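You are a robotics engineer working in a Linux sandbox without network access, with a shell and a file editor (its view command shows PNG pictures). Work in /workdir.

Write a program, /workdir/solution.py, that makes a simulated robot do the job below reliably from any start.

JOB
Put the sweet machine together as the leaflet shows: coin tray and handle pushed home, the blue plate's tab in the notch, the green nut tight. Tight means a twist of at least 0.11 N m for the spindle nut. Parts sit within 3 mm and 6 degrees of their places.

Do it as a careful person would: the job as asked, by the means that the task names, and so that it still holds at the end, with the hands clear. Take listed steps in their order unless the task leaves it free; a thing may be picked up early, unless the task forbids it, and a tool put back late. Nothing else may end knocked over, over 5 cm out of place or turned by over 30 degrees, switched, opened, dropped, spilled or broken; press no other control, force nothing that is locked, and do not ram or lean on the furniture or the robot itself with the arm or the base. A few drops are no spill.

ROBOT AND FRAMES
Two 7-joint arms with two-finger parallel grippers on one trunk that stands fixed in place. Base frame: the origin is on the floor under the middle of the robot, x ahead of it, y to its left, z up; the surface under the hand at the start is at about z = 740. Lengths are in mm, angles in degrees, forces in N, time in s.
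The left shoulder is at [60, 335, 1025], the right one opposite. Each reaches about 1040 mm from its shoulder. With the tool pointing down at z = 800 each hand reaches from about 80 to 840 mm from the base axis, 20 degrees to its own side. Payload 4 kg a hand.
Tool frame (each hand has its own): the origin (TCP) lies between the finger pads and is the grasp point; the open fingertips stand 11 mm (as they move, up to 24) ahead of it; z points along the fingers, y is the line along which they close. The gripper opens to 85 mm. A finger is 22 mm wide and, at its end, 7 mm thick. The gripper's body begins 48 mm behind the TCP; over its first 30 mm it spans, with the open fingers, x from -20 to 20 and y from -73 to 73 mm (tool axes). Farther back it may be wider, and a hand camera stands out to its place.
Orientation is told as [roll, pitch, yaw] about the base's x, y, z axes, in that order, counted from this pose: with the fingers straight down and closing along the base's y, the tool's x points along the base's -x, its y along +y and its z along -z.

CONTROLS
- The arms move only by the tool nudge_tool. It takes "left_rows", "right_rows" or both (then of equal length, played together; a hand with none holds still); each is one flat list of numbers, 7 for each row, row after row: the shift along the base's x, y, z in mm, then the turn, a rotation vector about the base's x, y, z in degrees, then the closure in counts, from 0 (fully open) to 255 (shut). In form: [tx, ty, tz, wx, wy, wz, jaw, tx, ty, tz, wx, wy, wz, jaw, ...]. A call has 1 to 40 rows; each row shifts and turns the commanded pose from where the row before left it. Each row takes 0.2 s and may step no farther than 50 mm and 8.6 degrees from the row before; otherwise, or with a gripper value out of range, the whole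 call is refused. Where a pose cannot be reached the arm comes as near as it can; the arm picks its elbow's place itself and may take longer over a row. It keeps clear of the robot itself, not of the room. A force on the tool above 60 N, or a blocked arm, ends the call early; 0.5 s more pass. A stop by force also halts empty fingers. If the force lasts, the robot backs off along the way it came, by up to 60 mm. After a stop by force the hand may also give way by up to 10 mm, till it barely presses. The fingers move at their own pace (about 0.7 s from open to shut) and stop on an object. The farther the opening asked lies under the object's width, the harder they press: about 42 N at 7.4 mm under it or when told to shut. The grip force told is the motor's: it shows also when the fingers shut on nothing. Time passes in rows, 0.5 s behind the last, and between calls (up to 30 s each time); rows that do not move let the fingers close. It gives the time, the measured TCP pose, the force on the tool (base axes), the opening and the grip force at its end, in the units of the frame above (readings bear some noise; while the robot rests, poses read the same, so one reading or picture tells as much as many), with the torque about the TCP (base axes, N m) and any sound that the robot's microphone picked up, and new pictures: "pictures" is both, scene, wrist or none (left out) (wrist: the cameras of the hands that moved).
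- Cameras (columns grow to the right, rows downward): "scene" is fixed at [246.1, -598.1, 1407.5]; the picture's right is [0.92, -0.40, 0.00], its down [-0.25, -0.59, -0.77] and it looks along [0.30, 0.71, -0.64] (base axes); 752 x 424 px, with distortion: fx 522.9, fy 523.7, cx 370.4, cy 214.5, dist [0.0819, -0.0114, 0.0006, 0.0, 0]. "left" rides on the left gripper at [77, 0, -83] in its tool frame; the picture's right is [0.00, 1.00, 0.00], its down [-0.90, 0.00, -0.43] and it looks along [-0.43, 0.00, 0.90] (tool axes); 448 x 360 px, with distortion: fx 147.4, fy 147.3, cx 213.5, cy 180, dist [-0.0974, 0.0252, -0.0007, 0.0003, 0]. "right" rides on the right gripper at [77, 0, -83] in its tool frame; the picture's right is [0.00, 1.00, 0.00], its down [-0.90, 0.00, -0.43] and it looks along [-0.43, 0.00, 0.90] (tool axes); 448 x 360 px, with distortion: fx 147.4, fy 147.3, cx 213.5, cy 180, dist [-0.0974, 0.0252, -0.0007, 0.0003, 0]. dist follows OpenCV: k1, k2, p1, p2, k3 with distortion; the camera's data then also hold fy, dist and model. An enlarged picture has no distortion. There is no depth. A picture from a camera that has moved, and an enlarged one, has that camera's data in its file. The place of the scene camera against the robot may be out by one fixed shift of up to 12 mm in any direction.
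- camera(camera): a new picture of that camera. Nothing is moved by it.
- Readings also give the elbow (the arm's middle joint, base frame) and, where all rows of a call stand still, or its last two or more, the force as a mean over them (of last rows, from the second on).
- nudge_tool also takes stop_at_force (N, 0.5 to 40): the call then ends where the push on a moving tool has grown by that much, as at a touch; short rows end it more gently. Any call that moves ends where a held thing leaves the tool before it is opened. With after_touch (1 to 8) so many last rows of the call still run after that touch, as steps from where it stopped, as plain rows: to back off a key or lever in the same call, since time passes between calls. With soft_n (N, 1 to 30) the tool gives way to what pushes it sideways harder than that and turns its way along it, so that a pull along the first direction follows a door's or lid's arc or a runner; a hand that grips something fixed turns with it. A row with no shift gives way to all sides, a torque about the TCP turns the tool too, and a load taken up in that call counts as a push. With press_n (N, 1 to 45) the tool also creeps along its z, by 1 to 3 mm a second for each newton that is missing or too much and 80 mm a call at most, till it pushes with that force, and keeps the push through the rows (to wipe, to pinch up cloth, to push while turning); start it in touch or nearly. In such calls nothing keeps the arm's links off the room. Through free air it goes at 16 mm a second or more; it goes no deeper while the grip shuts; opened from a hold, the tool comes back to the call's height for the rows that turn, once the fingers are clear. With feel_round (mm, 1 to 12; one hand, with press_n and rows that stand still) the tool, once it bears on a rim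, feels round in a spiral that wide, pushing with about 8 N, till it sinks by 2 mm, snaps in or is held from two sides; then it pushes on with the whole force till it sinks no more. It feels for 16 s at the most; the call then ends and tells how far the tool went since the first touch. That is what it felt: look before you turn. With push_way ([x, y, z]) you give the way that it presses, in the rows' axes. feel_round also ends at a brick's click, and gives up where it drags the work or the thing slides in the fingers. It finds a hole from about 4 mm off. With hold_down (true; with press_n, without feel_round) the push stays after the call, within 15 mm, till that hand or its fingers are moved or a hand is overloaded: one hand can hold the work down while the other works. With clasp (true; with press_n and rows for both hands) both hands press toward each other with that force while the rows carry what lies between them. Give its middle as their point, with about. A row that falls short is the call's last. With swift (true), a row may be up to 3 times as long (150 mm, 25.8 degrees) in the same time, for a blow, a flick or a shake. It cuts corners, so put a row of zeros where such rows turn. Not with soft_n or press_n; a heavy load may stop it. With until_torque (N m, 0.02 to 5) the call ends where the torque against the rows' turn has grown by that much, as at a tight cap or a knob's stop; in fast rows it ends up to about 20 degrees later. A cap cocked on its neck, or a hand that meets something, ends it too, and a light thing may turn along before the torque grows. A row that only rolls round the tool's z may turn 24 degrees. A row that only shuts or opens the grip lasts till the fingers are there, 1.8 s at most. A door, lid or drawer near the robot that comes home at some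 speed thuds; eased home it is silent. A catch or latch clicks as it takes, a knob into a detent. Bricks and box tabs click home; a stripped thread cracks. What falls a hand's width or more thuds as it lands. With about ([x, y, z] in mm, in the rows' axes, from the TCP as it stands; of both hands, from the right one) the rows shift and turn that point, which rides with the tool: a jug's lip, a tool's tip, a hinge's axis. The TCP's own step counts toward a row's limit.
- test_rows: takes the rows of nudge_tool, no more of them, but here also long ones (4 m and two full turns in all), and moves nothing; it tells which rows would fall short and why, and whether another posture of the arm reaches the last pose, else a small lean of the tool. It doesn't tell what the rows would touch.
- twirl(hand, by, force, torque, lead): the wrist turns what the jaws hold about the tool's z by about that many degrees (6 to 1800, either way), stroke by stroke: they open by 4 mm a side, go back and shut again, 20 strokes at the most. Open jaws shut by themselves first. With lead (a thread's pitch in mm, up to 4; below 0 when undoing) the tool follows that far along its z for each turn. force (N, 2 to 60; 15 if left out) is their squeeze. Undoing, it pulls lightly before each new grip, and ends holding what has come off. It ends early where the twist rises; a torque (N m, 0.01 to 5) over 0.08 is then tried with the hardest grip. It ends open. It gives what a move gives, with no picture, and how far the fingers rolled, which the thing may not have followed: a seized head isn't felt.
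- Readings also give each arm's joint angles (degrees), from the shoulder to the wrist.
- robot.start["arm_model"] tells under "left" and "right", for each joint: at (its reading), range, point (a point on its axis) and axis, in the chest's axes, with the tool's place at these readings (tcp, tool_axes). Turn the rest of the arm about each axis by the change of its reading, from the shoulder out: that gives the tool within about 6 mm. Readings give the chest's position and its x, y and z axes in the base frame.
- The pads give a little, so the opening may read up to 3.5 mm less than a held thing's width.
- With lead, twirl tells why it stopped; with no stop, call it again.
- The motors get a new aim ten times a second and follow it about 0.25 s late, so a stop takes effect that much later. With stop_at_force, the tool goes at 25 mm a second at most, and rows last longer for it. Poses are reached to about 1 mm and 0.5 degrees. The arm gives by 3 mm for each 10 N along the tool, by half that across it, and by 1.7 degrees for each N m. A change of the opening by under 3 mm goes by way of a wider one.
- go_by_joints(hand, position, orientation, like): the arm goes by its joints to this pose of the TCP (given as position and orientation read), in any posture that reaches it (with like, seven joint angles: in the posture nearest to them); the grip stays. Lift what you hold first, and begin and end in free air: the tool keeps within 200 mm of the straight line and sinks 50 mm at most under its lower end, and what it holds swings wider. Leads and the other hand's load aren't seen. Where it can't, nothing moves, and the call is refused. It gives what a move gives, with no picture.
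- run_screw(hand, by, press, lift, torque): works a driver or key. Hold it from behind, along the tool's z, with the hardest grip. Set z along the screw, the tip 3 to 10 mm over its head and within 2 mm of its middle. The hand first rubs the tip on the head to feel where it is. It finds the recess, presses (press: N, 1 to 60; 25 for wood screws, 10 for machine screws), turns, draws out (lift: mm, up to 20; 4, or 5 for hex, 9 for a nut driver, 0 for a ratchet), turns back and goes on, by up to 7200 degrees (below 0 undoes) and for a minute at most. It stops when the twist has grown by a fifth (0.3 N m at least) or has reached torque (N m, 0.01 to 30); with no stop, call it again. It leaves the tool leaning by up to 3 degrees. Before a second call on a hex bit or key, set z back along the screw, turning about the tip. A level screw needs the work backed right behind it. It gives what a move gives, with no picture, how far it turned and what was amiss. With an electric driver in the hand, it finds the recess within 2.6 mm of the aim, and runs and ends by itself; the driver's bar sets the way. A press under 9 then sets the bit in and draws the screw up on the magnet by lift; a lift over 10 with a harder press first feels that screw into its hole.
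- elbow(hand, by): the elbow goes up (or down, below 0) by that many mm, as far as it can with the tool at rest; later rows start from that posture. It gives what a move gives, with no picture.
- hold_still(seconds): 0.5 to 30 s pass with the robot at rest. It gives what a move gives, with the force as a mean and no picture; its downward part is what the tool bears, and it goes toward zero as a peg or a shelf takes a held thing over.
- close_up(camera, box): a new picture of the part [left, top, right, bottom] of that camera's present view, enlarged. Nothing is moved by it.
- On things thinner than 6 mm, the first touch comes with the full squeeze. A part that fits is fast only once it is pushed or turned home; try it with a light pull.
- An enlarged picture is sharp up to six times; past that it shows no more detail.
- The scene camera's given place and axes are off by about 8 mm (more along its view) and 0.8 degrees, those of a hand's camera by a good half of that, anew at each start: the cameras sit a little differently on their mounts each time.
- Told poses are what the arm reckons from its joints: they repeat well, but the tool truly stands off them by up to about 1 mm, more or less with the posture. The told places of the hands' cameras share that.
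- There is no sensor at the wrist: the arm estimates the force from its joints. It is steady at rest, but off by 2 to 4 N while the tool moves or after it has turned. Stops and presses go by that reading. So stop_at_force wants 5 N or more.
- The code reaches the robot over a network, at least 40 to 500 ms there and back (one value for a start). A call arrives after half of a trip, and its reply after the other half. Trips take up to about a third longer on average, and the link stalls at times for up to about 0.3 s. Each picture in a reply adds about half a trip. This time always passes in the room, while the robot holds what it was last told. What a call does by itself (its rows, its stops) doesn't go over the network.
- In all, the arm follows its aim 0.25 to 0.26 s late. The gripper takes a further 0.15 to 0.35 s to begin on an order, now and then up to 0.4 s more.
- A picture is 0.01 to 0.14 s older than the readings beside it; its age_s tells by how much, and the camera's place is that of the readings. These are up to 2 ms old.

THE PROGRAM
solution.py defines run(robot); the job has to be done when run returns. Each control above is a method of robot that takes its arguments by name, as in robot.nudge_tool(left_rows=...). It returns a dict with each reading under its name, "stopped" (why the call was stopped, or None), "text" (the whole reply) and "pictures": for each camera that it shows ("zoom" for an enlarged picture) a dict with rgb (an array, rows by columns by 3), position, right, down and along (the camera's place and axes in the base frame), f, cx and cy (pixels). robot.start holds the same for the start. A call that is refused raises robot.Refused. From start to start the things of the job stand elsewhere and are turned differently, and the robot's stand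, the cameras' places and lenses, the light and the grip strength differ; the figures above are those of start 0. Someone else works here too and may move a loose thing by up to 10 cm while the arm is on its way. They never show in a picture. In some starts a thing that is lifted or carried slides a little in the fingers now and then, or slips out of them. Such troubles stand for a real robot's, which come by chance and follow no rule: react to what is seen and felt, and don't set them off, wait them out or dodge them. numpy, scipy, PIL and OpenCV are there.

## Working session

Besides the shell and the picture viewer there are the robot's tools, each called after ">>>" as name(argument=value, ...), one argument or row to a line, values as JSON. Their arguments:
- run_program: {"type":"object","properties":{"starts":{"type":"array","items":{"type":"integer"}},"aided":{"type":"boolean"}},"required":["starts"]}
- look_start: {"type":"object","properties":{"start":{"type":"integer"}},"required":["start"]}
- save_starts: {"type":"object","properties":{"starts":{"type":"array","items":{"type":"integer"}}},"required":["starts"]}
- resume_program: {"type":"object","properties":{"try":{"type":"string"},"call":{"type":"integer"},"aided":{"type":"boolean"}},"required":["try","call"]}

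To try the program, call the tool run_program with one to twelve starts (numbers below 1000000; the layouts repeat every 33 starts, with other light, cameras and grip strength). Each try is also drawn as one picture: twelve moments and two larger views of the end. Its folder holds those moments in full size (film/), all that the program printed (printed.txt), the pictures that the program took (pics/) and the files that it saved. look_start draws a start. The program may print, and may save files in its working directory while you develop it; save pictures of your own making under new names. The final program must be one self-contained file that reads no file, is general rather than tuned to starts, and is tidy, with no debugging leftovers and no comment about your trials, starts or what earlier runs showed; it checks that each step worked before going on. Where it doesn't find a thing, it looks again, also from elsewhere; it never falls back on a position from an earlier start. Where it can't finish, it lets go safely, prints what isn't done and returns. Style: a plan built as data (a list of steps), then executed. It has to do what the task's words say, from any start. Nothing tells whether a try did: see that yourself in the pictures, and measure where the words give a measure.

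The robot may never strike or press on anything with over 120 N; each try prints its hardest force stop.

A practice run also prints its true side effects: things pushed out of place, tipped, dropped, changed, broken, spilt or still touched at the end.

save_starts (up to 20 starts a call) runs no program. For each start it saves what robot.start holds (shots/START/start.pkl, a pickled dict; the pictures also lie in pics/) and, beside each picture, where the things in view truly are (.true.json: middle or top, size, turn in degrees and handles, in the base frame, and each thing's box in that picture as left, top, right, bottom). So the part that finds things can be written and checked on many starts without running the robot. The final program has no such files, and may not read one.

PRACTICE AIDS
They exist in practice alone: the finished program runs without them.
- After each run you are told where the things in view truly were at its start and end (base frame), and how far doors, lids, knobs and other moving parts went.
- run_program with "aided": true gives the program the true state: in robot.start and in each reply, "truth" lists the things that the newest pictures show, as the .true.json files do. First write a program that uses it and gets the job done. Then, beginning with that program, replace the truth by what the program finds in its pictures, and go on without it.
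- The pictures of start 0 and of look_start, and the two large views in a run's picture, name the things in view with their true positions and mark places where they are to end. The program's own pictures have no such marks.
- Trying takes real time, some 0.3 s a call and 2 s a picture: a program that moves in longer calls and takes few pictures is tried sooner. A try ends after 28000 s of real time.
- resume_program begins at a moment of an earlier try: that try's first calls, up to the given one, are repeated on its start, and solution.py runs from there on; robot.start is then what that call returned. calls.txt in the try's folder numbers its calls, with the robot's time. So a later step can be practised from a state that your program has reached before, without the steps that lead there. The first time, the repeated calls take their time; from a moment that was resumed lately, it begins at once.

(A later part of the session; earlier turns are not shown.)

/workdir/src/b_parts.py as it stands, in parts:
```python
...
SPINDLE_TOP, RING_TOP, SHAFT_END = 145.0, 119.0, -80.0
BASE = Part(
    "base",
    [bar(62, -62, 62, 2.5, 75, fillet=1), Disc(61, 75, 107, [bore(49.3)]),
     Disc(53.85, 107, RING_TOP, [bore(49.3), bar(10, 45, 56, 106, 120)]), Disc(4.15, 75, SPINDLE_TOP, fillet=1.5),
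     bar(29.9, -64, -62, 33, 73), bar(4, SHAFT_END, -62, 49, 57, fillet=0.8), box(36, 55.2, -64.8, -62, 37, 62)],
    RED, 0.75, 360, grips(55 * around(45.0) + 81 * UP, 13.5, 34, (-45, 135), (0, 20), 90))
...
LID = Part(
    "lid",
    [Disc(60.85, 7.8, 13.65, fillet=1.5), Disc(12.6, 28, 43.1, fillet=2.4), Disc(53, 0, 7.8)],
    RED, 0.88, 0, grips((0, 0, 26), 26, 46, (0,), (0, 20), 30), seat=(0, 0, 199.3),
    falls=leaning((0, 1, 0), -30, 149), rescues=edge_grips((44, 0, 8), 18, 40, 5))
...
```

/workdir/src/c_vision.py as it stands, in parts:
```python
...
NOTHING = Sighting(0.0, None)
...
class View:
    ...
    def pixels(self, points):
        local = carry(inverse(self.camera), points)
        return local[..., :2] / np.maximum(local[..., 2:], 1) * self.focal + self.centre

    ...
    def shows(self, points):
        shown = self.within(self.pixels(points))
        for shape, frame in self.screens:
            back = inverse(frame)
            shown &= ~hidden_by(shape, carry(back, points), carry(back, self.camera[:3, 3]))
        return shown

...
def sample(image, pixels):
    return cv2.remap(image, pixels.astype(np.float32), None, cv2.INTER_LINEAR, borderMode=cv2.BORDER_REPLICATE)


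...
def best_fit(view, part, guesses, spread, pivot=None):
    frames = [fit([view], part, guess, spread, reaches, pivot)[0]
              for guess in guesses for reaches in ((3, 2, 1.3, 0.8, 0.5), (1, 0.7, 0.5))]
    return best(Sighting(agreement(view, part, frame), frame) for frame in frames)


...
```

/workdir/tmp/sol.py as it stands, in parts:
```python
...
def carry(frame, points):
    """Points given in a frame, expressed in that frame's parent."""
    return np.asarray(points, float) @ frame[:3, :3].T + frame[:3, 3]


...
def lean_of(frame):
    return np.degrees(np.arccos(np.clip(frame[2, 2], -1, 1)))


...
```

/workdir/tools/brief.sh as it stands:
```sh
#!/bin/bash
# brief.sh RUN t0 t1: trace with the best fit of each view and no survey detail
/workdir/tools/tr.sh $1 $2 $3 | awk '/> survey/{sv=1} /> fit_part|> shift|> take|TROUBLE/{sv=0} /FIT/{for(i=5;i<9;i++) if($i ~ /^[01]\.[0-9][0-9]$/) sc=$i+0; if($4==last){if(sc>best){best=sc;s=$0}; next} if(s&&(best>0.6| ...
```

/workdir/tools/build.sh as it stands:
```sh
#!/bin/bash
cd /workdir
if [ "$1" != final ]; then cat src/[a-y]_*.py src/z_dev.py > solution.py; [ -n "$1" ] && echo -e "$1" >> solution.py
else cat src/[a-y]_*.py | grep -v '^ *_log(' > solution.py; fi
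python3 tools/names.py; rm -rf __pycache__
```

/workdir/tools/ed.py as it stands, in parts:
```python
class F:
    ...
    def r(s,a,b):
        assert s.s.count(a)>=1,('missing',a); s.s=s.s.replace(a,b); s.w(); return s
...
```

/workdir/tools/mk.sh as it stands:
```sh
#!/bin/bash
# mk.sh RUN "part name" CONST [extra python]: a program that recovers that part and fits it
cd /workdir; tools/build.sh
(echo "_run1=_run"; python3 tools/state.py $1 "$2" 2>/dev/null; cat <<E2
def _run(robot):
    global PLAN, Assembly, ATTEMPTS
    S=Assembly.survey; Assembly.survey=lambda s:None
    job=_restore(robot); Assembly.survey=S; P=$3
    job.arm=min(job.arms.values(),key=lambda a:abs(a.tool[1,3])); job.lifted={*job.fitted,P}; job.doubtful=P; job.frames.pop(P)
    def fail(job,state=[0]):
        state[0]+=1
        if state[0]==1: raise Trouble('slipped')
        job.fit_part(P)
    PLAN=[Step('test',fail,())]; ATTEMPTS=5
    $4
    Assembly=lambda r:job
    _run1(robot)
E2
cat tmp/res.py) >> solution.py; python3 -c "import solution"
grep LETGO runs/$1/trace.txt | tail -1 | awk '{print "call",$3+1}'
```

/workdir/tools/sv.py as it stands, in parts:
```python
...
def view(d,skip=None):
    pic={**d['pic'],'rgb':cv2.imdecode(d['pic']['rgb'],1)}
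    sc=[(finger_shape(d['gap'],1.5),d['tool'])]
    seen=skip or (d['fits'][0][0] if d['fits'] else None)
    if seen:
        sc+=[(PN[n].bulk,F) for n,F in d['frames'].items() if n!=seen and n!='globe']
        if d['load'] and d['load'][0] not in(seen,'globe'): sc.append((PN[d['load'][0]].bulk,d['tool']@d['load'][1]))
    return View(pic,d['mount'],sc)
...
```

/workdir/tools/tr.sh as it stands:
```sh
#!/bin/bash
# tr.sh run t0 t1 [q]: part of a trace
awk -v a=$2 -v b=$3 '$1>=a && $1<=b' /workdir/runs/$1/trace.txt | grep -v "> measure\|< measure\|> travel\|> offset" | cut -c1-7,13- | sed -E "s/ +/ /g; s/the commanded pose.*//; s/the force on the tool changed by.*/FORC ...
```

```bash
cd /workdir && cat src/c_vision.py
```

```text
# ---------------------------------------------------------------- seeing

Sighting = namedtuple("Sighting", "score frame")
NOTHING = Sighting(0.0, None)
SURE, CERTAIN = 0.72, 0.85

# How far a pose may be from its guess: along x, y, z and about x, y, z.
ON_TABLE = (20, 20, 0.3, 0.02, 0.02, 20)
UPRIGHT = (20, 20, 6, 0.02, 0.02, 20)
PERCHED = (20, 20, 8, 8, 8, 20)
ON_SPINDLE = (0.15, 0.15, 5, 2, 2, 20)
ON_RIM = (1, 1, 5, 2, 2, 20)
IN_FRONT = (0.5, 5, 0.1, 1, 0.1, 0.5)
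HELD_LEVEL = (3, 0.5, 0.02, 0.02, 0.02, 1)
HELD_TIPPED = (3, 0.5, 0.02, 0.02, 5, 1)
HELD_ANYHOW = (3, 0.5, 3, 0.7, 5, 8)
MOUNT_PLAY = (5, 5, 8, 0.6, 0.6, 0.6)


class View:
    """An undistorted picture, its camera's pose, and the (shape, pose) pairs that hide things in it."""

    def __init__(self, picture, mount, screens=()):
        self.image = cv2.GaussianBlur(picture["rgb"].astype(np.float32), (0, 0), 0.8)
        self.focal, self.centre = picture["f"], np.array([picture["cx"], picture["cy"]]) - 0.5
        self.camera = camera_pose(picture) @ mount
        self.screens = list(screens)

    def pixels(self, points):
        local = carry(inverse(self.camera), points)
        return local[..., :2] / np.maximum(local[..., 2:], 1) * self.focal + self.centre

    def scale(self, points):
        """Pixels per mm near these points."""
        return self.focal / max(np.mean(carry(inverse(self.camera), points)[..., 2]), 1)

    def on_level(self, pixels, height):
        rays = (pixels - self.centre) / self.focal @ self.camera[:3, :2].T + self.camera[:3, 2]
        return self.camera[:3, 3] + rays * (height - self.camera[2, 3]) / rays[..., 2:]

    def within(self, pixels):
        return np.all((pixels > 3) & (pixels < np.array(self.image.shape[1::-1]) - 4), -1)

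    def shows(self, points):
        shown = self.within(self.pixels(points))
        for shape, frame in self.screens:
            back = inverse(frame)
            shown &= ~hidden_by(shape, carry(back, points), carry(back, self.camera[:3, 3]))
        return shown

    def edges(self, part, frame, pitch=1.3, coarse=False):
        """Points on a part's edges in sight, their pixels and the unit vectors across them."""
        eye = carry(inverse(frame), self.camera[:3, 3])
        points, along = visible_edges(part.bulk if coarse else part.shape, eye, pitch, part.opaque)
        points, ahead = carry(frame, points), carry(frame, points + 0.1 * along)
        shown = self.shows(points)
        pixels = self.pixels(points[shown])
        return points[shown], pixels, unit(self.pixels(ahead[shown]) - pixels)[:, ::-1] * (1, -1)

    def nearest_edges(self, pixels, across, reach):
        """How far across each pixel the likeliest edge lies, and how distinct it is (0 to 1)."""
        steps = np.arange(-int(reach) - 3, int(reach) + 4)
        lines = pixels[:, None] + steps[:, None] * across[:, None]
        along = across[:, None, ::-1] * (1, -1)
        profile = np.mean([sample(self.image, lines + side * along) for side in (-1.5, 0, 1.5)], 0)
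        slope = length(profile[:, 2:] - profile[:, :-2]) / 2
        before, here, after = slope[:, :-2], slope[:, 1:-1], slope[:, 2:]
        peaks = (here > before) & (here >= after) & (here > 2.5)
        peaks &= here > 0.3 * cv2.dilate(slope, np.ones((1, 9)))[:, 1:-1]
        offsets = np.where(peaks, steps[2:-2] + 0.5 * (before - after) / np.minimum(before - 2 * here + after, -1e-6), 0)
        chosen = np.arange(len(pixels)), np.argmax(peaks * here / (here + 10) * np.exp(-(offsets / reach) ** 2), 1)
        return offsets[chosen], (peaks * here / (here + 6))[chosen]

    def edge_field(self, shrink):
        """For each pixel of a shrunk copy, a complex number: an edge's distinctness and twice its angle."""
        image = np.sqrt(cv2.resize(self.image, None, fx=shrink, fy=shrink, interpolation=cv2.INTER_AREA))
        field = np.sum((cv2.Sobel(image, -1, 1, 0) + 1j * cv2.Sobel(image, -1, 0, 1)) ** 2, -1)
        return field / (np.abs(field) + 6)


def camera_pose(picture):
    axes = Rotation.from_matrix(np.transpose([picture["right"], picture["down"], picture["along"]]))
    return pose(picture["position"], axes.as_rotvec(degrees=True))


def sample(image, pixels):
    return cv2.remap(image, pixels.astype(np.float32), None, cv2.INTER_LINEAR, borderMode=cv2.BORDER_REPLICATE)


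def shifted(pivot, change):
    """The motion that shifts and turns a pivot frame by six numbers in its own axes."""
    return pivot @ pose(change[:3], change[3:6]) @ inverse(pivot)


def alignment(field, pixels, across):
    """For each pixel, from -1 to 1, how nearly an edge field runs as expected there."""
    found = sample(np.dstack([field.real, field.imag]), pixels[None])[0] @ (1, 1j)
    return (found * (across @ (1, -1j)) ** 2).real


def agreement(view, part, frame):
    """How well the picture bears out a part's edges, in place and in direction; about 1 where it is right."""
    points, pixels, across = view.edges(part, frame)
    if len(points) < 30:
        return 0.0
    tolerance, shrink = max(0.8, 0.5 * view.scale(points)), min(1.0, 1 / view.scale(points))
    offsets, weights = view.nearest_edges(pixels, across, tolerance)
    in_place = (weights > 0) & (np.abs(offsets) < tolerance)
    in_direction = alignment(view.edge_field(shrink), (pixels + 0.5) * shrink - 0.5, across)
    return float(np.mean(in_place + in_direction) / 2 / part.clarity)


def fit(views, part, guess, spread, reaches, pivot=None):
    """Moves a guessed pose onto the pictures' edges, searching ever less far (reaches, in mm).

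    With twelve numbers in spread, the last six let the camera move on its mount.
    Gives the pose and all the numbers' changes.
    """
    pivot = pose(guess[:3, 3]) if pivot is None else pivot
    stiffness = 1 / np.square(spread, dtype=float)
    change = np.zeros(len(spread))

    def placed(view, numbers):
        frame = shifted(pivot, numbers) @ guess
        return inverse(shifted(view.camera, numbers[6:])) @ frame if len(numbers) > 6 else frame

    for reach in reaches:
        equations = []
        for view in views:
            frame = placed(view, change)
            points, pixels, across = view.edges(part, frame, max(1.3, reach / 1.5))
            if len(points) < 10:
                return guess, 0 * change
            scale = view.scale(points)
            span = max(1.5, reach * scale)
            offsets, weights = view.nearest_edges(pixels, across, span)
            own = carry(inverse(frame), points)
            slopes = [np.sum((view.pixels(carry(placed(view, change + step), own)) - pixels) * across, 1) / 0.01
                      for step in 0.01 * np.eye(len(change))]
            equations.append((np.transpose(slopes) / span, offsets / span, weights * (span / scale / 0.5) ** 2))
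        slopes, offsets, weights = joined(equations)
        step = 0 * change
        for width in (0.6, 0.6, 0.6, 0.3, 0.3, 0.3, 0.3):
            weighted = slopes.T * weights / (1 + ((offsets - slopes @ step) / width) ** 2) ** 2
            step = np.linalg.solve(weighted @ slopes + np.diag(stiffness), weighted @ offsets - stiffness * change)
        change = change + step
    return shifted(pivot, change) @ guess, change


def best(sightings):
    return max(sightings, key=lambda sighting: sighting.score, default=NOTHING)


def best_fit(view, part, guesses, spread, pivot=None):
    frames = [fit([view], part, guess, spread, reaches, pivot)[0]
              for guess in guesses for reaches in ((3, 2, 1.3, 0.8, 0.5), (1, 0.7, 0.5))]
    return best(Sighting(agreement(view, part, frame), frame) for frame in frames)


def slide(view, part, guesses, reach):
    """Slides each guessed pose level, up to reach, to where its edges match; the best come first."""
    middle = carry(guesses[0], part.middle)
    shrink = min(1.0, 0.8 / view.scale(middle))
    span = int(reach * view.scale(middle) * shrink) + 1
    windows = np.lib.stride_tricks.sliding_window_view(np.pad(view.edge_field(shrink), span), (2 * span + 1,) * 2)
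    found = []
    for guess in guesses:
        _, pixels, across = view.edges(part, guess, part.size / 12, coarse=shrink > 0.7)
        if len(pixels) >= 20:
            columns, rows = np.minimum((pixels * shrink).astype(int), np.array(windows.shape[1::-1]) - 1).T
            match = np.tensordot((across @ (1, -1j)) ** 2, windows[rows, columns], 1).real / len(pixels)
            shift = (np.array(cv2.minMaxLoc(np.ascontiguousarray(match))[3]) - span) / shrink
            middle = carry(guess, part.middle)
            found.append(Sighting(match.max(), pose(view.on_level(view.pixels(middle) + shift, middle[2]) - middle) @ guess))
    return sorted(found, key=lambda sighting: -sighting.score)


def likeliest(view, part, guesses):
    """The few guessed poses whose edges match best where they are."""
    shrink = min(1.0, 0.8 / view.scale(guesses[0][:3, 3]))
    field = view.edge_field(shrink)

    def match(guess):
        _, pixels, across = view.edges(part, guess, part.size / 15)
        return np.sum(alignment(field, (pixels + 0.5) * shrink - 0.5, across)) / (len(pixels) + 20) if len(pixels) else 0

    return sorted(guesses, key=match)[-4:]


def turned(part, frame, swing, about):
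    """A pose, turned in small steps up to swing either way about the upright through a point of the part."""
    pivot, swing = pose(carry(frame, about)), min(swing, 180 if 5 < lean_of(frame) < 175 else part.period / 2)
    yaws = np.unique(np.linspace(-swing, swing, max(7, int(swing / 3.7) + 1)))
    return [shifted(pivot, (0, 0, 0, 0, 0, yaw)) @ frame for yaw in yaws]


def recognise(view, part, guess, reach, spread=ON_TABLE, swing=180):
    """Finds a part that is up to reach from a guessed pose and turned from it by up to swing."""
    rough = slide(view, part, turned(part, guess, swing, part.middle), reach)
    guesses = [again.frame for first in rough[:3] for again in slide(view, part, [first.frame], reach / 3)]
    found = best_fit(view, part, guesses, spread)
    if part.lookalikes and found.score > 0.6:
        return best_fit(view, part, [found.frame @ other for other in part.lookalikes], spread)
    if part is BASE and swing > 45 and found.score:
        quarters = facing_right(view, found.frame)
        return best_fit(view, part, quarters, spread) if len(quarters) == 1 else NOTHING
    return found


def recognise_perched(view, part, guesses, swing=180):
    """Finds a part that may lie tilted on something, though never in the table; so free a fit counts a little less."""
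    found = best(recognise(view, part, guess, 15, PERCHED, swing) for guess in guesses)
    if found.score < CERTAIN:
        return NOTHING
    middle, sunk = carry(found.frame, part.middle), max(TABLE - carry(found.frame, part.skin)[:, 2].min(), 0)
    return Sighting(0.9 * found.score, pose(view.on_level(view.pixels(middle), middle[2] + sunk) - middle) @ found.frame)


def facing_right(view, frame):
    """Of a base pose's four quarter turns, those that best have chrome on the front and none in the notch."""
    quarters = np.array([frame @ flat(yaw=yaw) for yaw in range(0, 360, 90)])
    marks = np.array([(-3, 51.4, RING_TOP + 0.1), (3, 51.4, RING_TOP + 0.1), (-20, -64.1, 55), (20, -64.1, 55)])
    votes = []
    for quarter in quarters:
        points = carry(quarter, marks)
        red, green, _ = sample(view.image, view.pixels(points)[None])[0].T + 8
        facing = unit(carry(inverse(quarter), view.camera[:3, 3]) - marks[2])[1] < -0.2
        chrome = np.where((green > 0.68 * red) & (green < 1.17 * red), 1, -1)
        votes.append((view.shows(points) * chrome) @ (-1, -1, facing, facing))
    return quarters[np.equal(votes, max(votes))]


CELL = 4.0
GRID = np.stack(np.meshgrid(np.arange(220, 940, CELL), np.arange(-520, 520, CELL), [TABLE], indexing="ij"), -1)[:, :, 0]


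def colour_map(view, colour, height=0.0):
    """For each cell of the table, how nearly the picture shows this colour at a height over it."""
    def tones(points):
        pixels = view.pixels(points)
        red, green, blue = np.moveaxis(np.log(sample(view.image, pixels) + 8), -1, 0)
        return np.stack([green, red - green, blue - green], -1), view.within(pixels)

    tone, inside = tones(GRID + height * UP)
    ahead = inside & (np.abs(GRID[..., 0] - 540) < 140) & (np.abs(GRID[..., 1] - 50) < 200)
    if not ahead.any():
        return np.zeros(inside.shape)
    tone = tone - np.median(tone[ahead], 0)
    low, high = np.transpose(colour)
    return inside * np.prod(1 - ramp(np.maximum(low - tone, tone - high), 0, np.array([0.2, 0.07, 0.07])), -1)


def ring_mean(cells, inner, outer):
    """For each cell, the mean over those between two distances from it."""
    steps = CELL * np.arange(-int(outer / CELL), int(outer / CELL) + 1)
    distances = np.hypot(steps, steps[:, None])
    ring = (distances >= inner) & (distances <= outer)
    return cv2.filter2D(cells.astype(float), -1, ring / ring.sum(), borderType=cv2.BORDER_CONSTANT)


def candidates(view, part, rests):
    """Poses at the patches that have the part's colour and about its outline, likeliest first."""
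    likeness = colour_map(view, part.colour, part.middle[2])
    core = (0, 0.8 * part.radius) if part.opaque else (0.7 * part.radius, 1.1 * part.radius)
    ring = 1.1 * part.size, 1.3 * part.size + 10
    patches = ring_mean(likeness, *core) * (1 - ring_mean(likeness, *ring)) ** 2
    patches *= 0.3 + ring_mean(colour_map(view, BARE, part.middle[2]), *ring)
    peaks = (patches == cv2.dilate(patches, np.ones((int(1.5 * part.radius / CELL) | 1,) * 2))) & (patches > 0.03)
    found = []
    for cell in np.argwhere(peaks)[np.argsort(-patches[peaks])[:4 if part.period == 360 else 8]]:
        guesses = [guess for rest in rests for guess in turned(part, pose(GRID[tuple(cell)]) @ rest, 180, part.middle)]
        found += [Sighting(first.score * patches[tuple(cell)] ** 0.3, first.frame)
                  for first in slide(view, part, guesses, 0.7 * part.size)[:1]]
    return sorted(found, key=lambda sighting: -sighting.score)
```

```bash
cd /workdir && cat > /tmp/e.py <<'E'
from ed import F
c=F('c')
c.r('''        return best_fit(view, part, quarters, spread) if len(quarters) == 1 else NOTHING
    return found
''','''        return best_fit(view, part, quarters, spread) if len(quarters) == 1 else NOTHING
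    if part is LID and found.score and 5 < lean_of(found.frame) < 90:
        return found if chrome_at(view, carry(found.frame, [KNOB_TOP]))[0] > 0 else NOTHING
    return found
''')
c.r('''def facing_right(view, frame):''','''def chrome_at(view, points):
    """For each point, 1 where the picture shows chrome, -1 where it shows something else, 0 where it is hidden."""
    red, green, _ = sample(view.image, view.pixels(points)[None])[0].T + 8
    return view.shows(points) * np.where((green > 0.68 * red) & (green < 1.17 * red), 1, -1)


def facing_right(view, frame):''')
c.r('''        points = carry(quarter, marks)
        red, green, _ = sample(view.image, view.pixels(points)[None])[0].T + 8
''','')
c.r('''        chrome = np.where((green > 0.68 * red) & (green < 1.17 * red), 1, -1)
        votes.append((view.shows(points) * chrome) @ (-1, -1, facing, facing))''','''        votes.append(chrome_at(view, carry(quarter, marks)) @ (-1, -1, facing, facing))''')
F('b').r('''SPINDLE_TOP, RING_TOP, SHAFT_END = 145.0, 119.0, -80.0''','''SPINDLE_TOP, RING_TOP, SHAFT_END, KNOB_TOP = 145.0, 119.0, -80.0, (0, 0, 43.2)''')
E
cd tools && PYTHONPATH=.:$PYTHONPATH python3 /tmp/e.py; cd ..; tools/mk.sh 056_start99 lid LID "job.fit_part=lambda P:job.stand_up(P)"; cat src/e_plan.py
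```

```text
# ---------------------------------------------------------------- choosing grasps and places

Grasp = namedtuple("Grasp", "cost arm grip spin")
Stand = namedtuple("Stand", "cost frame room blockers")

HOVER, RUN_UP = 55.0, 32.0
TALLEST_STRANGER = TABLE + 215
RUNS = {TRAY: 108.0, HANDLE: 22.0}
BASE_OUTLINE = [(-68, -68, 0), (-25, -94, 0), (25, -94, 0), (68, -68, 0), (68, 68, 0), (-68, 68, 0)]


def cells_of(points):
    return np.clip(np.round((points - GRID[0, 0])[..., :2] / CELL), 0, np.array(GRID.shape[:2]) - 1).astype(np.int32)


def cover(points):
    """The table's cells within the outline of these points."""
    return cv2.fillConvexPoly(np.zeros(GRID.shape[:2], np.uint8), cv2.convexHull(cells_of(points)[:, ::-1].copy()), 1) > 0


def depth_in(cells):
    return CELL * np.minimum(cv2.distanceTransform(cells.astype(np.uint8), cv2.DIST_L2, 5), 250)


def lookup(cells, points):
    return cells[tuple(np.moveaxis(cells_of(points), -1, 0))]


def glide(start, goal, number):
    """Level poses from one to another."""
    shift, turn = goal[:3, 3] - start[:3, 3], wrap(yaw_of(goal) - yaw_of(start))
    return [flat(*(start[:3, 3] + share * shift), yaw_of(start) + share * turn) for share in np.linspace(0, 1, number)]


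class Layout:
    """Where the parts are, where the table is bare, and where things of no concern to the job may stand."""

    def __init__(self, arms):
        self.arms, self.frames = arms, {}
        self.bare_depth, self.strange_depth = np.zeros(GRID.shape[:2]), np.full(GRID.shape[:2], 99.0)
        self.strange, self.work_area = self.strange_depth > 0, None

    def map_table(self, views):
        skins = [carry(frame, part.skin) for part, frame in self.frames.items()]
        under = np.any([cover(points) for points in skins], 0)
        hidden = np.any([cover(view.on_level(view.pixels(points), TABLE)) for view in views for points in skins], 0)
        bare = depth_in(~under) < 10
        for view in views:
            shade = np.log(sample(view.image, view.pixels(GRID)) + 8)
            even = cv2.morphologyEx(shade, cv2.MORPH_GRADIENT, np.ones((3, 3))).max(-1) < 0.22
            bare |= even & (colour_map(view, BARE) > 0.5)
        free = cv2.medianBlur((bare | (depth_in(~hidden) < 14)).astype(np.uint8), 5) > 0
        regions = cv2.connectedComponents((depth_in(free) > 12).astype(np.uint8))[1]
        free = depth_in(~np.isin(regions, regions[under & (regions > 0)])) < 14
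        if self.work_area is None:
            self.work_area = cover(np.vstack(skins + [arm.shoulder for arm in self.arms]))
        outside = depth_in(~self.work_area)
        self.strange = depth_in(~free) > CELL
        self.bare_depth = depth_in(free & (depth_in(~bare) < 10) & (outside < 45))
        self.strange_depth = depth_in(~(self.work_area | (free & bare))) + 0.3 * outside

    def screens(self, seen):
        return [(part.bulk, frame) for part, frame in self.frames.items() if part is not seen and part.opaque]

    def clearance(self, points, ignored=None):
        """How near points come to the parts, up to 40."""
        least = 40.0
        for part, frame in self.frames.items():
            near = points[length(points - carry(frame, part.middle)) < part.size + least]
            if part is not ignored and len(near):
                least = min(least, distance_to(part.bulk, carry(inverse(frame), near)).min())
        return least

    def straying(self, points):
        """How far low points reach in among things that are not the job's."""
        return lookup(self.strange_depth, points[points[:, 2] < TALLEST_STRANGER]).max(initial=0)

    def crowding(self, tool, opening, ignored=None):
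        """How cramped the hand is in a pose; infinite where it would touch, or lie low among strange things."""
        points = carry(tool, hand_skin(opening))
        room, straying = self.clearance(points, ignored), self.straying(points)
        if room < 1.5 or points[:, 2].min() < TABLE - 1 or (lean_of(tool) < 135 and straying > 20):
            return np.inf
        return 3 * ramp(room, 15, 0) ** 2 + straying / 20

    def lifted_clear(self, path, body, low):
        """A path of the tool, raised so that the body it carries clears everything; if low, no sooner than need be."""
        allowed = max(self.straying(carry(end, body)) for end in (path[0], path[-1])) + 10
        ends, heights = (path[0][2, 3], path[-1][2, 3]), []
        for tool in path:
            for height in count(min(ends), 10):
                points = carry(at_height(tool, height), body)
                if points[:, 2].min() > TABLE + 20 and self.straying(points) <= allowed and self.clearance(points) > 18:
                    heights.append(height)
                    break
        if not low:
            return [at_height(tool, max(tool[2, 3], *heights)) for tool in path]
        heights = np.max([[ends[0]] + heights[:-1], heights, heights[1:] + [ends[1]]], 0)
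        heights = np.minimum(np.maximum.accumulate(heights), np.maximum.accumulate(heights[::-1])[::-1])
        return [at_height(tool, height) for tool, height in zip(path, heights)]

    def best_grasp(self, part, frame, route, favourite):
        """The easiest way to take a part from a pose along a route of poses, spun as its symmetry allows."""
        known, spins = {}, range(0, 360, max(part.period, 30))

        def cost(arm, tool, opening):
            key = arm.side, (np.round(tool, 2) + 0.0).tobytes()
            if key not in known:
                strain = max(arm.strain(tool), arm.strain(raised(tool, 25)))
                known[key] = strain if np.isinf(strain) else strain + self.crowding(tool, opening, part)
            return known[key]

        best = Grasp(np.inf, None, None, None)
        for arm, grip in product(self.arms, part.grips + (part.rescues if lean_of(frame) > 45 else [])):
            taking = grip.cost + cost(arm, frame @ grip.tool, grip.opening) + 0.3 * (arm is not favourite)
            for spin in spins if taking < best.cost else ():
                tools = [goal @ flat(yaw=spin) @ grip.hold for goal in route]
                total = (taking + max(cost(arm, tool, grip.opening) for tool in tools)
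                         + abs(wrap(heading_of(tools[0]) - heading_of(frame @ grip.tool))) / 360)
                if total < best.cost:
                    best = Grasp(total, arm, grip, flat(yaw=spin))
        return best

    def free_spots(self, part, frame, kept_free, rest=0):
        """Poses for a part on bare table, clear of the others and of the cells kept free; the handiest first."""
        taken = np.any([cover(carry(place, other.skin)) for other, place in self.frames.items() if other is not part], 0)
        room = np.minimum(np.minimum(depth_in(~taken), self.bare_depth), depth_in(~kept_free) + 9)
        middles, found = GRID[::3, ::3][room[::3, ::3] > 20], []
        handiest = 180 if rest else -90 if part in RUNS else yaw_of(frame)
        for turn in (0, 30, -30, 60, -60, 90, -90) if rest or part.period == 360 else (0,):
            lying = flat(yaw=handiest + turn) @ part.rests[rest]
            least = lookup(room, middles + carry(lying, part.skin)[:, None]).min(0, initial=99)
            costs = length((middles - frame[:3, 3])[:, :2]) / 150 + 3 * ramp(least, 35, 10) + abs(turn) / 90
            found += [(cost, middle, lying) for cost, middle in zip(costs[least > 10], middles[least > 10])]
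        found.sort(key=lambda option: option[0])
        return [pose(middle) @ lying for _, middle, lying in found[:60] + found[60:3000:20]]

    def stand_strain(self, stand, part):
        """How awkward a part is to put on, in its first grip, with the base standing so."""
        frame = pose(stand[:3, 3] + 25 * UP) if part is NUT else stand
        tools = [frame @ flat(y=-run) @ part.seat @ part.grips[0].tool for run in (RUNS.get(part, 0), 0)]
        return (min(max(arm.strain(tool) for tool in tools) for arm in self.arms) / 2
                + self.straying(carry(tools[0], hand_skin(32))) / 30)

    def best_stand(self, loose):
        """Where the base should stand for the next steps, the cells which that needs, and the parts in the way.

        While the tray is loose the front has to be free; after that the nut has to be in reach from straight above.
        """
        base = self.frames[BASE]
        options = [(0.0, base)] + [
            (1.5 + np.hypot(x, y) / 80 + abs(wrap(yaw - yaw_of(base))) / 120, flat(*(base[:3, 3] + (x, y, 0)), yaw))
            for x, y, yaw in product(range(-160, 61, 20), range(-120, 121, 20), (yaw_of(base), *range(-150, -29, 15)))]
        cells = {part: cover(carry(self.frames[part], part.skin)) for part in loose}
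        best = Stand(np.inf, None, None, None)
        for cost, stand in sorted(options, key=lambda option: option[0]):
            if cost >= best.cost:
                break
            slack = 0 if stand is base else 8
            nut_cost = self.stand_strain(pose((slack, 0, 0)) @ stand, NUT)
            if TRAY in loose:
                cost += min(nut_cost, 2.5) + self.stand_strain(stand, TRAY) + self.stand_strain(stand, HANDLE)
            else:
                cost += nut_cost + self.stand_strain(stand, HANDLE)
            if cost >= best.cost:
                continue
            lane, elbow_room = (cover(carry(stand, bar(half + slack, -run - slack, -60, 0, 1).corners)) & (TRAY in loose)
                                for half, run in ((41, 200), (75, 300)))
            poses = [base] + glide(flat(*stand[:3, 3], yaw_of(base)), stand, 9)
            swept = cover(np.vstack([carry(frame, BASE_OUTLINE) for frame in poses])) & (stand is not base)
            blockers = [part for part in loose if np.any(
                cells[part] & (swept if part is TRAY else swept | elbow_room if part in (GLOBE, LID) else swept | lane))]
            cost += sum(0.6 + (part.size / 55) ** 3 for part in blockers) + np.sum(self.strange & (swept | lane)) / 3
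            if cost < best.cost and all(self.free_spots(part, self.frames[part], swept | lane) for part in blockers):
                best = Stand(cost, stand, swept | lane, sorted(blockers, key=lambda part: -part.size))
        return best
```

>>> resume_program(
  try="056_start99",
  call=403,
  aided=true,
)

```text
start 99: the program ran to its end; ended at 940 s after 107 calls; force stops 0; side effects: none; picture: runs/058_start99/film.png
truly, at the start (base frame, mm): sweet machine base middle [608.0, -18.0, 813.0], turned -98.0 degrees; coin tray middle [410.0, -74.0, 753.0], turned -112.0 degrees; wing handle middle [452.0, 34.0, 748.0], turned -26.0 degrees; drive gear middle [385.0, 124.0, 749.0], turned -126.0 degrees; pocket wheel middle [512.0, 133.0, 751.0], turned -75.0 degrees; cover plate middle [510.0, -204.0, 747.0], turned -109.0 degrees; sweet machine globe middle [656.0, 162.0, 790.0], turned -91.0 degrees; sweet machine lid middle [636.0, -172.0, 761.0], turned -178.0 degrees; spindle nut middle [427.0, -208.0, 748.0], turned -76.0 degrees; square post middle [540.0, 280.0, 841.0], turned -90.0 degrees; square post middle [620.0, 280.0, 841.0], turned -90.0 degrees; brass thumb nut middle [435.0, 250.0, 748.0], turned 90.0 degrees; brass thumb nut middle [400.0, 310.0, 748.0], turned 90.0 degrees; post block middle [580.0, 280.0, 754.0], turned -90.0 degrees; small soy sauce bottle middle [585.0, -360.0, 801.0], turned 3.0 degrees; bottle cap middle [482.0, -380.0, 749.0], turned 90.0 degrees
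truly, at the end (base frame, mm): sweet machine base middle [608.0, -18.0, 813.0], turned -98.0 degrees; coin tray middle [585.0, -15.0, 758.0], turned -98.0 degrees; wing handle middle [538.0, -9.0, 792.0], turned -98.0 degrees; pocket wheel middle [618.0, -18.0, 844.0], turned -97.0 degrees; cover plate middle [636.0, -21.0, 862.0], turned -98.0 degrees; sweet machine globe middle [656.0, 162.0, 790.0], turned -91.0 degrees; sweet machine lid middle [577.0, -182.0, 761.0], turned 121.0 degrees; spindle nut middle [427.0, -208.0, 748.0], turned -76.0 degrees; small cooking oil bottle middle [585.0, -435.0, 801.0], turned -16.0 degrees; bottle cap middle [482.0, -500.0, 749.0], turned 90.0 degrees; bottle cap middle [494.0, -440.0, 749.0], turned 90.0 degrees; square post middle [540.0, 280.0, 841.0], turned -90.0 degrees; bottle cap middle [494.0, -560.0, 749.0], turned 90.0 degrees; small soy sauce bottle middle [585.0, -360.0, 801.0], turned 3.0 degrees; bottle cap middle [482.0, -380.0, 749.0], turned 90.0 degrees; square post middle [620.0, 280.0, 841.0], turned -90.0 degrees
test: slipped
test: found no lid
The sweet machine is put together.
t 937.4 real 241 views 39
```

```bash
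cd /workdir && tools/brief.sh 058_start99 0 2000 | grep -v sightings | cut -c1-170 | sed -n '8,70p'; tools/mk.sh 052_start101 "drive gear" GEAR
```

```text
 711.2 7 > survey
 719.3 13 FIT v2 base 1.13 [617.9 -18.8 740.4] y-97.6 l0 n3 TRUE d[1 0.4] y-98 l0 z740
 719.3 14 FIT v3 lid 0.78 [653.7 -185.8 783.5] h7.8 t31 n3 TRUE d[10.7 2.2] y-139 l149 z704
 719.3 15 FIT v4 spindle nut 1.03 [427.3 -207.8 740] y13.9 l0 n3 TRUE d[0.3 0.2] y-76 l0 z740
 733.4 21 FIT v6 globe 1.13 [656.3 162.3 739.6] y0.8 l0 n1 TRUE d[0.3 0.3] y-91 l0 z740
 738.1 25 FIT v8 base 1.18 [617.2 -17.3 739.5] y-97.8 l0 n3 TRUE d[0.3 2] y-98 l0 z740
 753.8 35 FIT v12 lid 0.84 [644.3 -187.6 766.4] y-167.3 l30 n3 TRUE d[1.3 0.4] y-139 l149 z704
 764.7 40 FIT v15 lid 0.74 [654.1 -185.5 783.4] h15 t31 n3 TRUE d[11.1 2.5] y-139 l149 z704
 764.7 41 FIT v16 spindle nut 1.15 [427.6 -207.6 740] y13.6 l0 n3 TRUE d[0.6 0.4] y-76 l0 z740
 774.9 45 FIT v18 base 1.18 [618 -18.9 740.5] y-97.4 l0 n3 TRUE d[1.1 0.3] y-98 l0 z740
 774.9 45 TROUBLE found no lid
 774.9 45 > recover
 780 46 . n r 1 [0 0 0] -> [370.3 19.7 1019.6] [0 10.2 180] e [0.3 -0.3 -0.4] F [-1 -2 -3] Tz 0.04 g 85.2 0 
 781.9 47 . n r 7 [-9.6 0 54.2] -> [360.4 19.8 1074.3] [-0.1 10.3 180] e [-0 -0.2 0.1] F [-1 -2 -2] Tz -0.09 g 85.2 0 
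 784.9 49 . n r 11 [242.3 97.6 -45.8] -> [602.8 117.2 1028.2] [0.3 10 -140] e [0.1 -0.4 -0.2] F [-1 -2 -3] Tz -0.06 g 85.2 0 
 784.9 50 FIT v19 lid 0.12 [655.5 162.1 941.4] y-97.4 l0.5 n1 TRUE d[12.5 350.1] y-139 l149 z704
 784.9 50 SEATING lid 0.12 True
 784.9 50 > survey
 788.4 54 FIT v21 base 1.13 [618.3 -18.6 740.5] y-97.6 l0 n3 TRUE d[1.4 0.6] y-98 l0 z740
 788.4 55 FIT v22 lid 0.87 [643.7 -187.2 767.3] y101 l31.1 n3 TRUE d[0.7 0.8] y-139 l149 z704
 788.4 56 FIT v23 spindle nut 1.03 [427.8 -207.7 740] y-30.7 l0 n3 TRUE d[0.8 0.3] y-76 l0 z740
 820.8 62 FIT v25 globe 1.14 [656.2 162.1 739.7] y0.5 l0 n1 TRUE d[0.2 0.1] y-91 l0 z740
 825.2 66 FIT v27 base 1.15 [616.9 -17.4 739.4] y-7.8 l0 n3 TRUE d[7.7 -8.3] y-98 l0 z740
 840.9 76 FIT v31 lid 0.91 [644 -187.4 766.8] y106.3 l31.1 n3 TRUE d[1 0.6] y-139 l149 z704
 840.9 76 > stand_up lid
 840.9 76 > shift_aside lid . .
 840.9 76 > take lid .
 877.4 78 . n r 19 [-41.8 -50 -158.7] -> [558.6 -180.2 890.3] [54.8 -7.7 -88.6] e [0.4 -0.2 -1] F [-1 -3 1] Tz 0.32 g 40.1 0 
 877.4 79 FIT v32 lid 0.91 [654.1 -184.8 783.5] h12.5 t31 n3 TRUE d[11.1 3.2] y-139 l149 z704
 882 80 . n r 16 [7.7 2.2 -60.6] -> [566.9 -177.7 829.4] [54.8 -7.8 -90.1] e [1 0.1 -1.3] F [-2 -4 0] Tz 0.56 g 40.1 0 
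 883.8 81 . n r 6 [-1 -0.1 1.3] -> [565.4 -178.4 831.1] [54.8 -7.7 -90.1] e [-0.5 -0.6 0.4] F [0 -3 -0] Tz 0.37 g 40.1 0 
 885.4 82 . n r 5 [0.5 0.6 -0.4] -> [566.3 -177.5 830.7] [54.8 -7.7 -90.1] e [0.4 0.3 0] F [-1 -1 -1] Tz 0.12 g 40.1 0 
 887.6 83 . n r 8 [25.8 -2.9 -18.3] {saf14} -> [592.3 -180.1 811.9] [54.8 -7.7 -90.1] e [0.2 0.3 -0.5] F [-0 -1 -0] Tz 0.02 g 40.1 0 
 889 84 . n r 1 [0 0 0] -> [592.2 -180.1 811.9] [54.9 -7.7 -90.1] e [0.1 0.3 -0.5] F [0 -1 -1] Tz -0.03 g 16.1 40 
 890.5 85 . n r 5 [0 0 12] -> [592 -180.4 824.8] [54.6 -7.7 -90.1] e [-0.1 0 0.4] F [1 -2 -3] Tz 0.08 g 16.1 40 
 890.5 85 > put_down [582.7 -177.4 766.4] y-33.4 l30.0
 898.2 87 . n r 34 [-66.1 25.5 13.1] -> [525.9 -156.3 837.5] [-67.7 20.8 78.9] e [-0.1 -1.4 -0] F [-2 2 5] Tz -0.27 g 16.1 40 
 901.2 88 . n r 12 [0 0 -41] {saf12} -> [526.1 -155.8 799.7] [-68.9 20.6 78.6] e [0.1 -0.9 3.2] F [-2 -1 5] Tz 0.13 g 16.1 40 
 902.2 89 . n r 2 [0 -0.2 2.5] -> [526.3 -156 800.1] [-68.6 20.6 78.8] e [0.3 -0.9 1.1] F [1 -2 2] Tz 0.34 g 16.1 40 
 904.3 90 . n r 1 [0 0 0] -> [525.9 -156.3 799.4] [-68.8 20.5 78.8] e [-0.1 -1.2 0.4] F [0 -1 -1] Tz 0.1 g 40.3 0 
 907.6 91 . n r 7 [-48.6 16.8 19.4] -> [477.5 -139.2 818.5] [-67.6 20.8 79.2] e [0.2 -0.9 0.1] F [1 -2 1] Tz 0.2 g 40.3 0 
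 907.6 91 > survey
 907.6 91 > unwind
 922.9 98 FIT v35 lid 1.04 [578.6 -182 740.1] y-0.3 l0 n1 TRUE d[1.6 0] y121 l0 z740
 922.9 99 FIT v36 spindle nut 1.04 [427.8 -207.9 740] y13.9 l0 n3 TRUE d[0.8 0.1] y-76 l0 z740
call 272
```

>>> resume_program(
  try="052_start101",
  call=272,
  aided=true,
)

```text
start 101: the program ran to its end; ended at 863 s after 212 calls; force stops 0; side effects: none; picture: runs/059_start101/film.png
truly, at the start (base frame, mm): sweet machine base middle [749.0, 89.0, 813.0], turned 90.0 degrees; coin tray middle [492.0, 77.0, 753.0], turned 108.0 degrees; wing handle middle [626.0, -48.0, 748.0], turned -74.0 degrees; drive gear middle [457.0, 289.0, 749.0], turned 114.0 degrees; pocket wheel middle [590.0, 236.0, 751.0], turned -99.0 degrees; cover plate middle [515.0, -40.0, 747.0], turned 10.0 degrees; sweet machine globe middle [767.0, 262.0, 790.0], turned -93.0 degrees; sweet machine lid middle [735.0, -114.0, 761.0], turned -176.0 degrees; spindle nut middle [611.0, 47.0, 748.0], turned -60.0 degrees; square post middle [640.0, 380.0, 841.0], turned -90.0 degrees; square post middle [720.0, 380.0, 841.0], turned -90.0 degrees; brass thumb nut middle [500.0, 410.0, 748.0], turned 90.0 degrees; brass thumb nut middle [535.0, 350.0, 748.0], turned 90.0 degrees; small soy sauce bottle middle [685.0, -260.0, 801.0], turned 3.0 degrees; bottle cap middle [582.0, -280.0, 749.0], turned 90.0 degrees; peg hook middle [567.0, 551.0, 769.0], turned -90.0 degrees
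truly, at the end (base frame, mm): sweet machine base middle [681.0, 124.0, 813.0], turned -62.0 degrees; coin tray middle [661.0, 114.0, 758.0], turned -62.0 degrees; drive gear middle [535.0, 239.0, 757.0], turned 111.0 degrees; pocket wheel middle [590.0, 236.0, 751.0], turned -99.0 degrees; cover plate middle [515.0, -40.0, 747.0], turned 10.0 degrees; sweet machine globe middle [767.0, 262.0, 790.0], turned -93.0 degrees; sweet machine lid middle [735.0, -114.0, 761.0], turned -176.0 degrees; spindle nut middle [585.0, -60.0, 754.0], turned -38.0 degrees; square post middle [640.0, 380.0, 841.0], turned -90.0 degrees; bottle cap middle [594.0, -460.0, 749.0], turned 90.0 degrees; bottle cap middle [582.0, -400.0, 749.0], turned 90.0 degrees; bottle cap middle [594.0, -340.0, 749.0], turned 90.0 degrees; square post middle [720.0, 380.0, 841.0], turned -90.0 degrees; hook rest middle [595.0, 650.0, 754.0], turned -90.0 degrees; peg hook middle [567.0, 683.0, 769.0], turned -90.0 degrees; small cooking oil bottle middle [685.0, -335.0, 801.0], turned -16.0 degrees
test: slipped
test: found no spindle nut
test: found no spindle nut
test: found no spindle nut
test: found no spindle nut
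Not done: test
t 862.6 real 634 views 100
```

```bash
cd /workdir && grep -n -E "LETGO|TROUBLE|> (take|shift_aside|stand_up|fit_part)" runs/052_start101/trace.txt | cut -c1-120 | head -30; grep "FIT.*spindle nut" runs/052_start101/trace.txt | cut -c1-150 | head -20
```

```text
94: 107.6  160   75  > shift_aside spindle nut
95: 107.6  160   75   > take spindle nut .
110: 133.0  174   85     LETGO spindle nut [572.9 -82.1 807.9] h-37.7 t0.0
112: 134.3  175   86     TROUBLE the spindle nut is not firm in the fingers
145: 164.5  238  108    > take base .
168: 200.9  270  121    > take base .
191: 220.6  290  132 > fit_part coin tray
192: 220.6  290  132  > shift_aside coin tray .
193: 220.6  290  132   > take coin tray .
209: 238.5  306  142     LETGO coin tray [495.9 75.7 786.8] h-110.7 t0.2
211: 240.1  307  143     TROUBLE the coin tray is not firm in the fingers
242: 268.9  365  164 > fit_part coin tray
243: 268.9  365  164  > take coin tray .
320: 337.4  423  197 > fit_part wing handle
321: 337.4  423  197  > take wing handle .
337: 355.6  434  208    LETGO wing handle [577.4 65.5 854.5] h27.9 t17.9
339: 357.3  435  209    TROUBLE the wing handle is not firm in the fingers
380: 385.9  485  235 > fit_part wing handle
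381: 385.9  485  235  > take wing handle .
437: 428.1  523  262 > fit_part drive gear
438: 428.1  523  262  > take drive gear .
452: 444.4  536  271    LETGO drive gear [549.8 232.6 815.3] h-61.3 t0.1
454: 445.7  538  272    TROUBLE the drive gear is not firm in the fingers
493: 477.6  596  296 > fit_part drive gear
494: 477.6  596  296  > take drive gear .
500: 488.7  605  301    TROUBLE the drive gear is not where it was
534: 533.5  682  331 > fit_part drive gear
535: 533.5  683  331  > take drive gear .
541: 541.1  692  336    TROUBLE the drive gear is not where it was
572: 574.5  758  362 > fit_part drive gear
  12.5   26    9    FIT v4 spindle nut 1.03 [611.4 43.4 740.5] y-15.1 l0.0 n3 TRUE d[0.4 -3.6] y-60 l0 z740
  12.5   26    9    FIT v4 spindle nut 1.03 [611.2 43.0 741.7] y29.9 l0.0 n3 TRUE d[0.2 -4.0] y-60 l0 z740
  12.5   27    9    FIT v4 spindle nut 1.02 [611.0 42.6 742.8] y-15.2 l0.0 n3 TRUE d[0.0 -4.4] y-60 l0 z740
  91.2  134   65    FIT v28 spindle nut 1.04 [610.8 46.5 740.0] y-15.2 l0.0 n3 TRUE d[-0.2 -0.5] y-60 l0 z740
 120.3  165   78       FIT v35 spindle nut 1.08 [612.0 45.6 740.0] y-15.6 l0.0 n3 TRUE d[1.0 -1.4] y-60 l0 z740
 146.6  205   98     FIT v41 spindle nut 0.49 [585.3 -58.1 740.0] y-16.1 l0.0 n3 TRUE d[0.3 1.9] y-38 l90 z734
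 146.6  206   98     FIT v41 spindle nut 1.02 [578.9 -66.0 753.9] h-151.2 t90.0 n3 TRUE d[-6.1 -6.0] y-38 l90 z734
 146.6  206   98     FIT v41 spindle nut 0.43 [585.6 -57.8 756.0] h163.6 t0.0 n3 TRUE d[0.6 2.2] y-38 l90 z734
 251.7  338  154     FIT v57 spindle nut 0.53 [585.4 -58.9 740.0] y-16.8 l0.0 n3 TRUE d[0.4 1.1] y-38 l90 z734
 251.7  339  154     FIT v57 spindle nut 1.04 [579.2 -66.4 753.9] y141.1 l90.0 n3 TRUE d[-5.8 -6.4] y-38 l90 z734
 251.7  340  154     FIT v57 spindle nut 0.42 [585.9 -58.3 756.0] h164.1 t0.0 n3 TRUE d[0.9 1.7] y-38 l90 z734
 372.2  460  224     FIT v79 spindle nut 0.49 [585.0 -58.9 740.0] y-16.2 l0.0 n3 TRUE d[0.0 1.1] y-38 l90 z734
 372.2  460  224     FIT v79 spindle nut 1.03 [578.9 -66.5 753.9] h-151.1 t90.0 n3 TRUE d[-6.1 -6.5] y-38 l90 z734
 372.2  461  224     FIT v79 spindle nut 0.41 [587.1 -56.3 756.0] h163.9 t0.0 n3 TRUE d[2.1 3.7] y-38 l90 z734
 464.3  572  287     FIT v100 spindle nut 0.48 [585.3 -58.8 740.0] y-16.2 l0.0 n3 TRUE d[0.3 1.2] y-38 l90 z734
 464.3  573  287     FIT v100 spindle nut 1.03 [579.1 -66.3 753.9] h-151.3 t90.0 n3 TRUE d[-5.9 -6.3] y-38 l90 z734
 464.3  573  287     FIT v100 spindle nut 0.41 [587.4 -56.1 756.0] h164.4 t0.0 n3 TRUE d[2.4 3.9] y-38 l90 z734
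 500.9  627  312     FIT v113 spindle nut 0.51 [585.2 -58.9 740.0] y27.9 l0.0 n3 TRUE d[0.2 1.1] y-38 l90 z734
 500.9  627  312     FIT v113 spindle nut 1.06 [579.0 -66.5 753.9] y141.1 l90.0 n3 TRUE d[-6.0 -6.5] y-38 l90 z734
 500.9  627  312     FIT v113 spindle nut 0.42 [585.7 -58.3 756.0] h163.8 t0.0 n3 TRUE d[0.7 1.7] y-38 l90 z734
```

```bash
cd /workdir && sed -i 's/self\.lifted\b/self.disturbed/g' src/f_task.py && sed -i 's/job\.lifted/job.disturbed/' tools/mk.sh tmp/*.py && grep -n "lifted" src/*.py | head; cat > /tmp/e.py <<'E'
from ed import F
f=F('f')
f.r('''        self.lost |= self.disturbed & set(missing)
''','''        if self.disturbed:
            self.lost |= self.disturbed & set(missing)
            self.disturbed |= set(missing) - {BASE}
''')
f.r("A part that was lifted and has since been missed may be perched on something.","A part that was disturbed and has since been missed may be perched on something.")
E
cd tools && PYTHONPATH=.:$PYTHONPATH python3 /tmp/e.py; cd ..; tools/mk.sh 052_start101 "drive gear" GEAR
```

```text
src/e_plan.py:86:    def lifted_clear(self, path, body, low):
src/f_task.py:76:            across = self.layout.lifted_clear([arm.aim] + between(arm.aim, goal, step, winding), body, bool(self.load))
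src/f_task.py:120:        A part that was lifted and has since been missed may be perched on something.
call 272
```

>>> resume_program(
  try="052_start101",
  call=272,
  aided=true,
)

```text
start 101: the program ran to its end; ended at 716 s after 126 calls; force stops 0; side effects: none; picture: runs/060_start101/film.png
truly, at the start (base frame, mm): sweet machine base middle [749.0, 89.0, 813.0], turned 90.0 degrees; coin tray middle [492.0, 77.0, 753.0], turned 108.0 degrees; wing handle middle [626.0, -48.0, 748.0], turned -74.0 degrees; drive gear middle [457.0, 289.0, 749.0], turned 114.0 degrees; pocket wheel middle [590.0, 236.0, 751.0], turned -99.0 degrees; cover plate middle [515.0, -40.0, 747.0], turned 10.0 degrees; sweet machine globe middle [767.0, 262.0, 790.0], turned -93.0 degrees; sweet machine lid middle [735.0, -114.0, 761.0], turned -176.0 degrees; spindle nut middle [611.0, 47.0, 748.0], turned -60.0 degrees; square post middle [640.0, 380.0, 841.0], turned -90.0 degrees; square post middle [720.0, 380.0, 841.0], turned -90.0 degrees; brass thumb nut middle [500.0, 410.0, 748.0], turned 90.0 degrees; brass thumb nut middle [535.0, 350.0, 748.0], turned 90.0 degrees; small soy sauce bottle middle [685.0, -260.0, 801.0], turned 3.0 degrees; bottle cap middle [582.0, -280.0, 749.0], turned 90.0 degrees; peg hook middle [567.0, 551.0, 769.0], turned -90.0 degrees
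truly, at the end (base frame, mm): sweet machine base middle [681.0, 124.0, 813.0], turned -62.0 degrees; coin tray middle [661.0, 114.0, 758.0], turned -62.0 degrees; wing handle middle [619.0, 90.0, 792.0], turned -62.0 degrees; drive gear middle [690.0, 127.0, 824.0], turned 113.0 degrees; pocket wheel middle [590.0, 236.0, 751.0], turned -99.0 degrees; cover plate middle [515.0, -40.0, 747.0], turned 10.0 degrees; sweet machine globe middle [767.0, 262.0, 790.0], turned -93.0 degrees; sweet machine lid middle [735.0, -114.0, 761.0], turned -176.0 degrees; spindle nut middle [585.0, -60.0, 754.0], turned -38.0 degrees; sweet machine leaflet middle [949.0, 74.0, 953.0], turned -90.0 degrees; square post middle [720.0, 380.0, 841.0], turned -90.0 degrees; square post middle [640.0, 380.0, 841.0], turned -90.0 degrees; bottle cap middle [594.0, -460.0, 749.0], turned 90.0 degrees; bottle cap middle [582.0, -400.0, 749.0], turned 90.0 degrees; post block middle [680.0, 380.0, 754.0], turned -90.0 degrees; bottle cap middle [594.0, -340.0, 749.0], turned 90.0 degrees
test: slipped
test: found no spindle nut
test: the drive gear is not where it was
The sweet machine is put together.
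t 714.5 real 408 views 55
```

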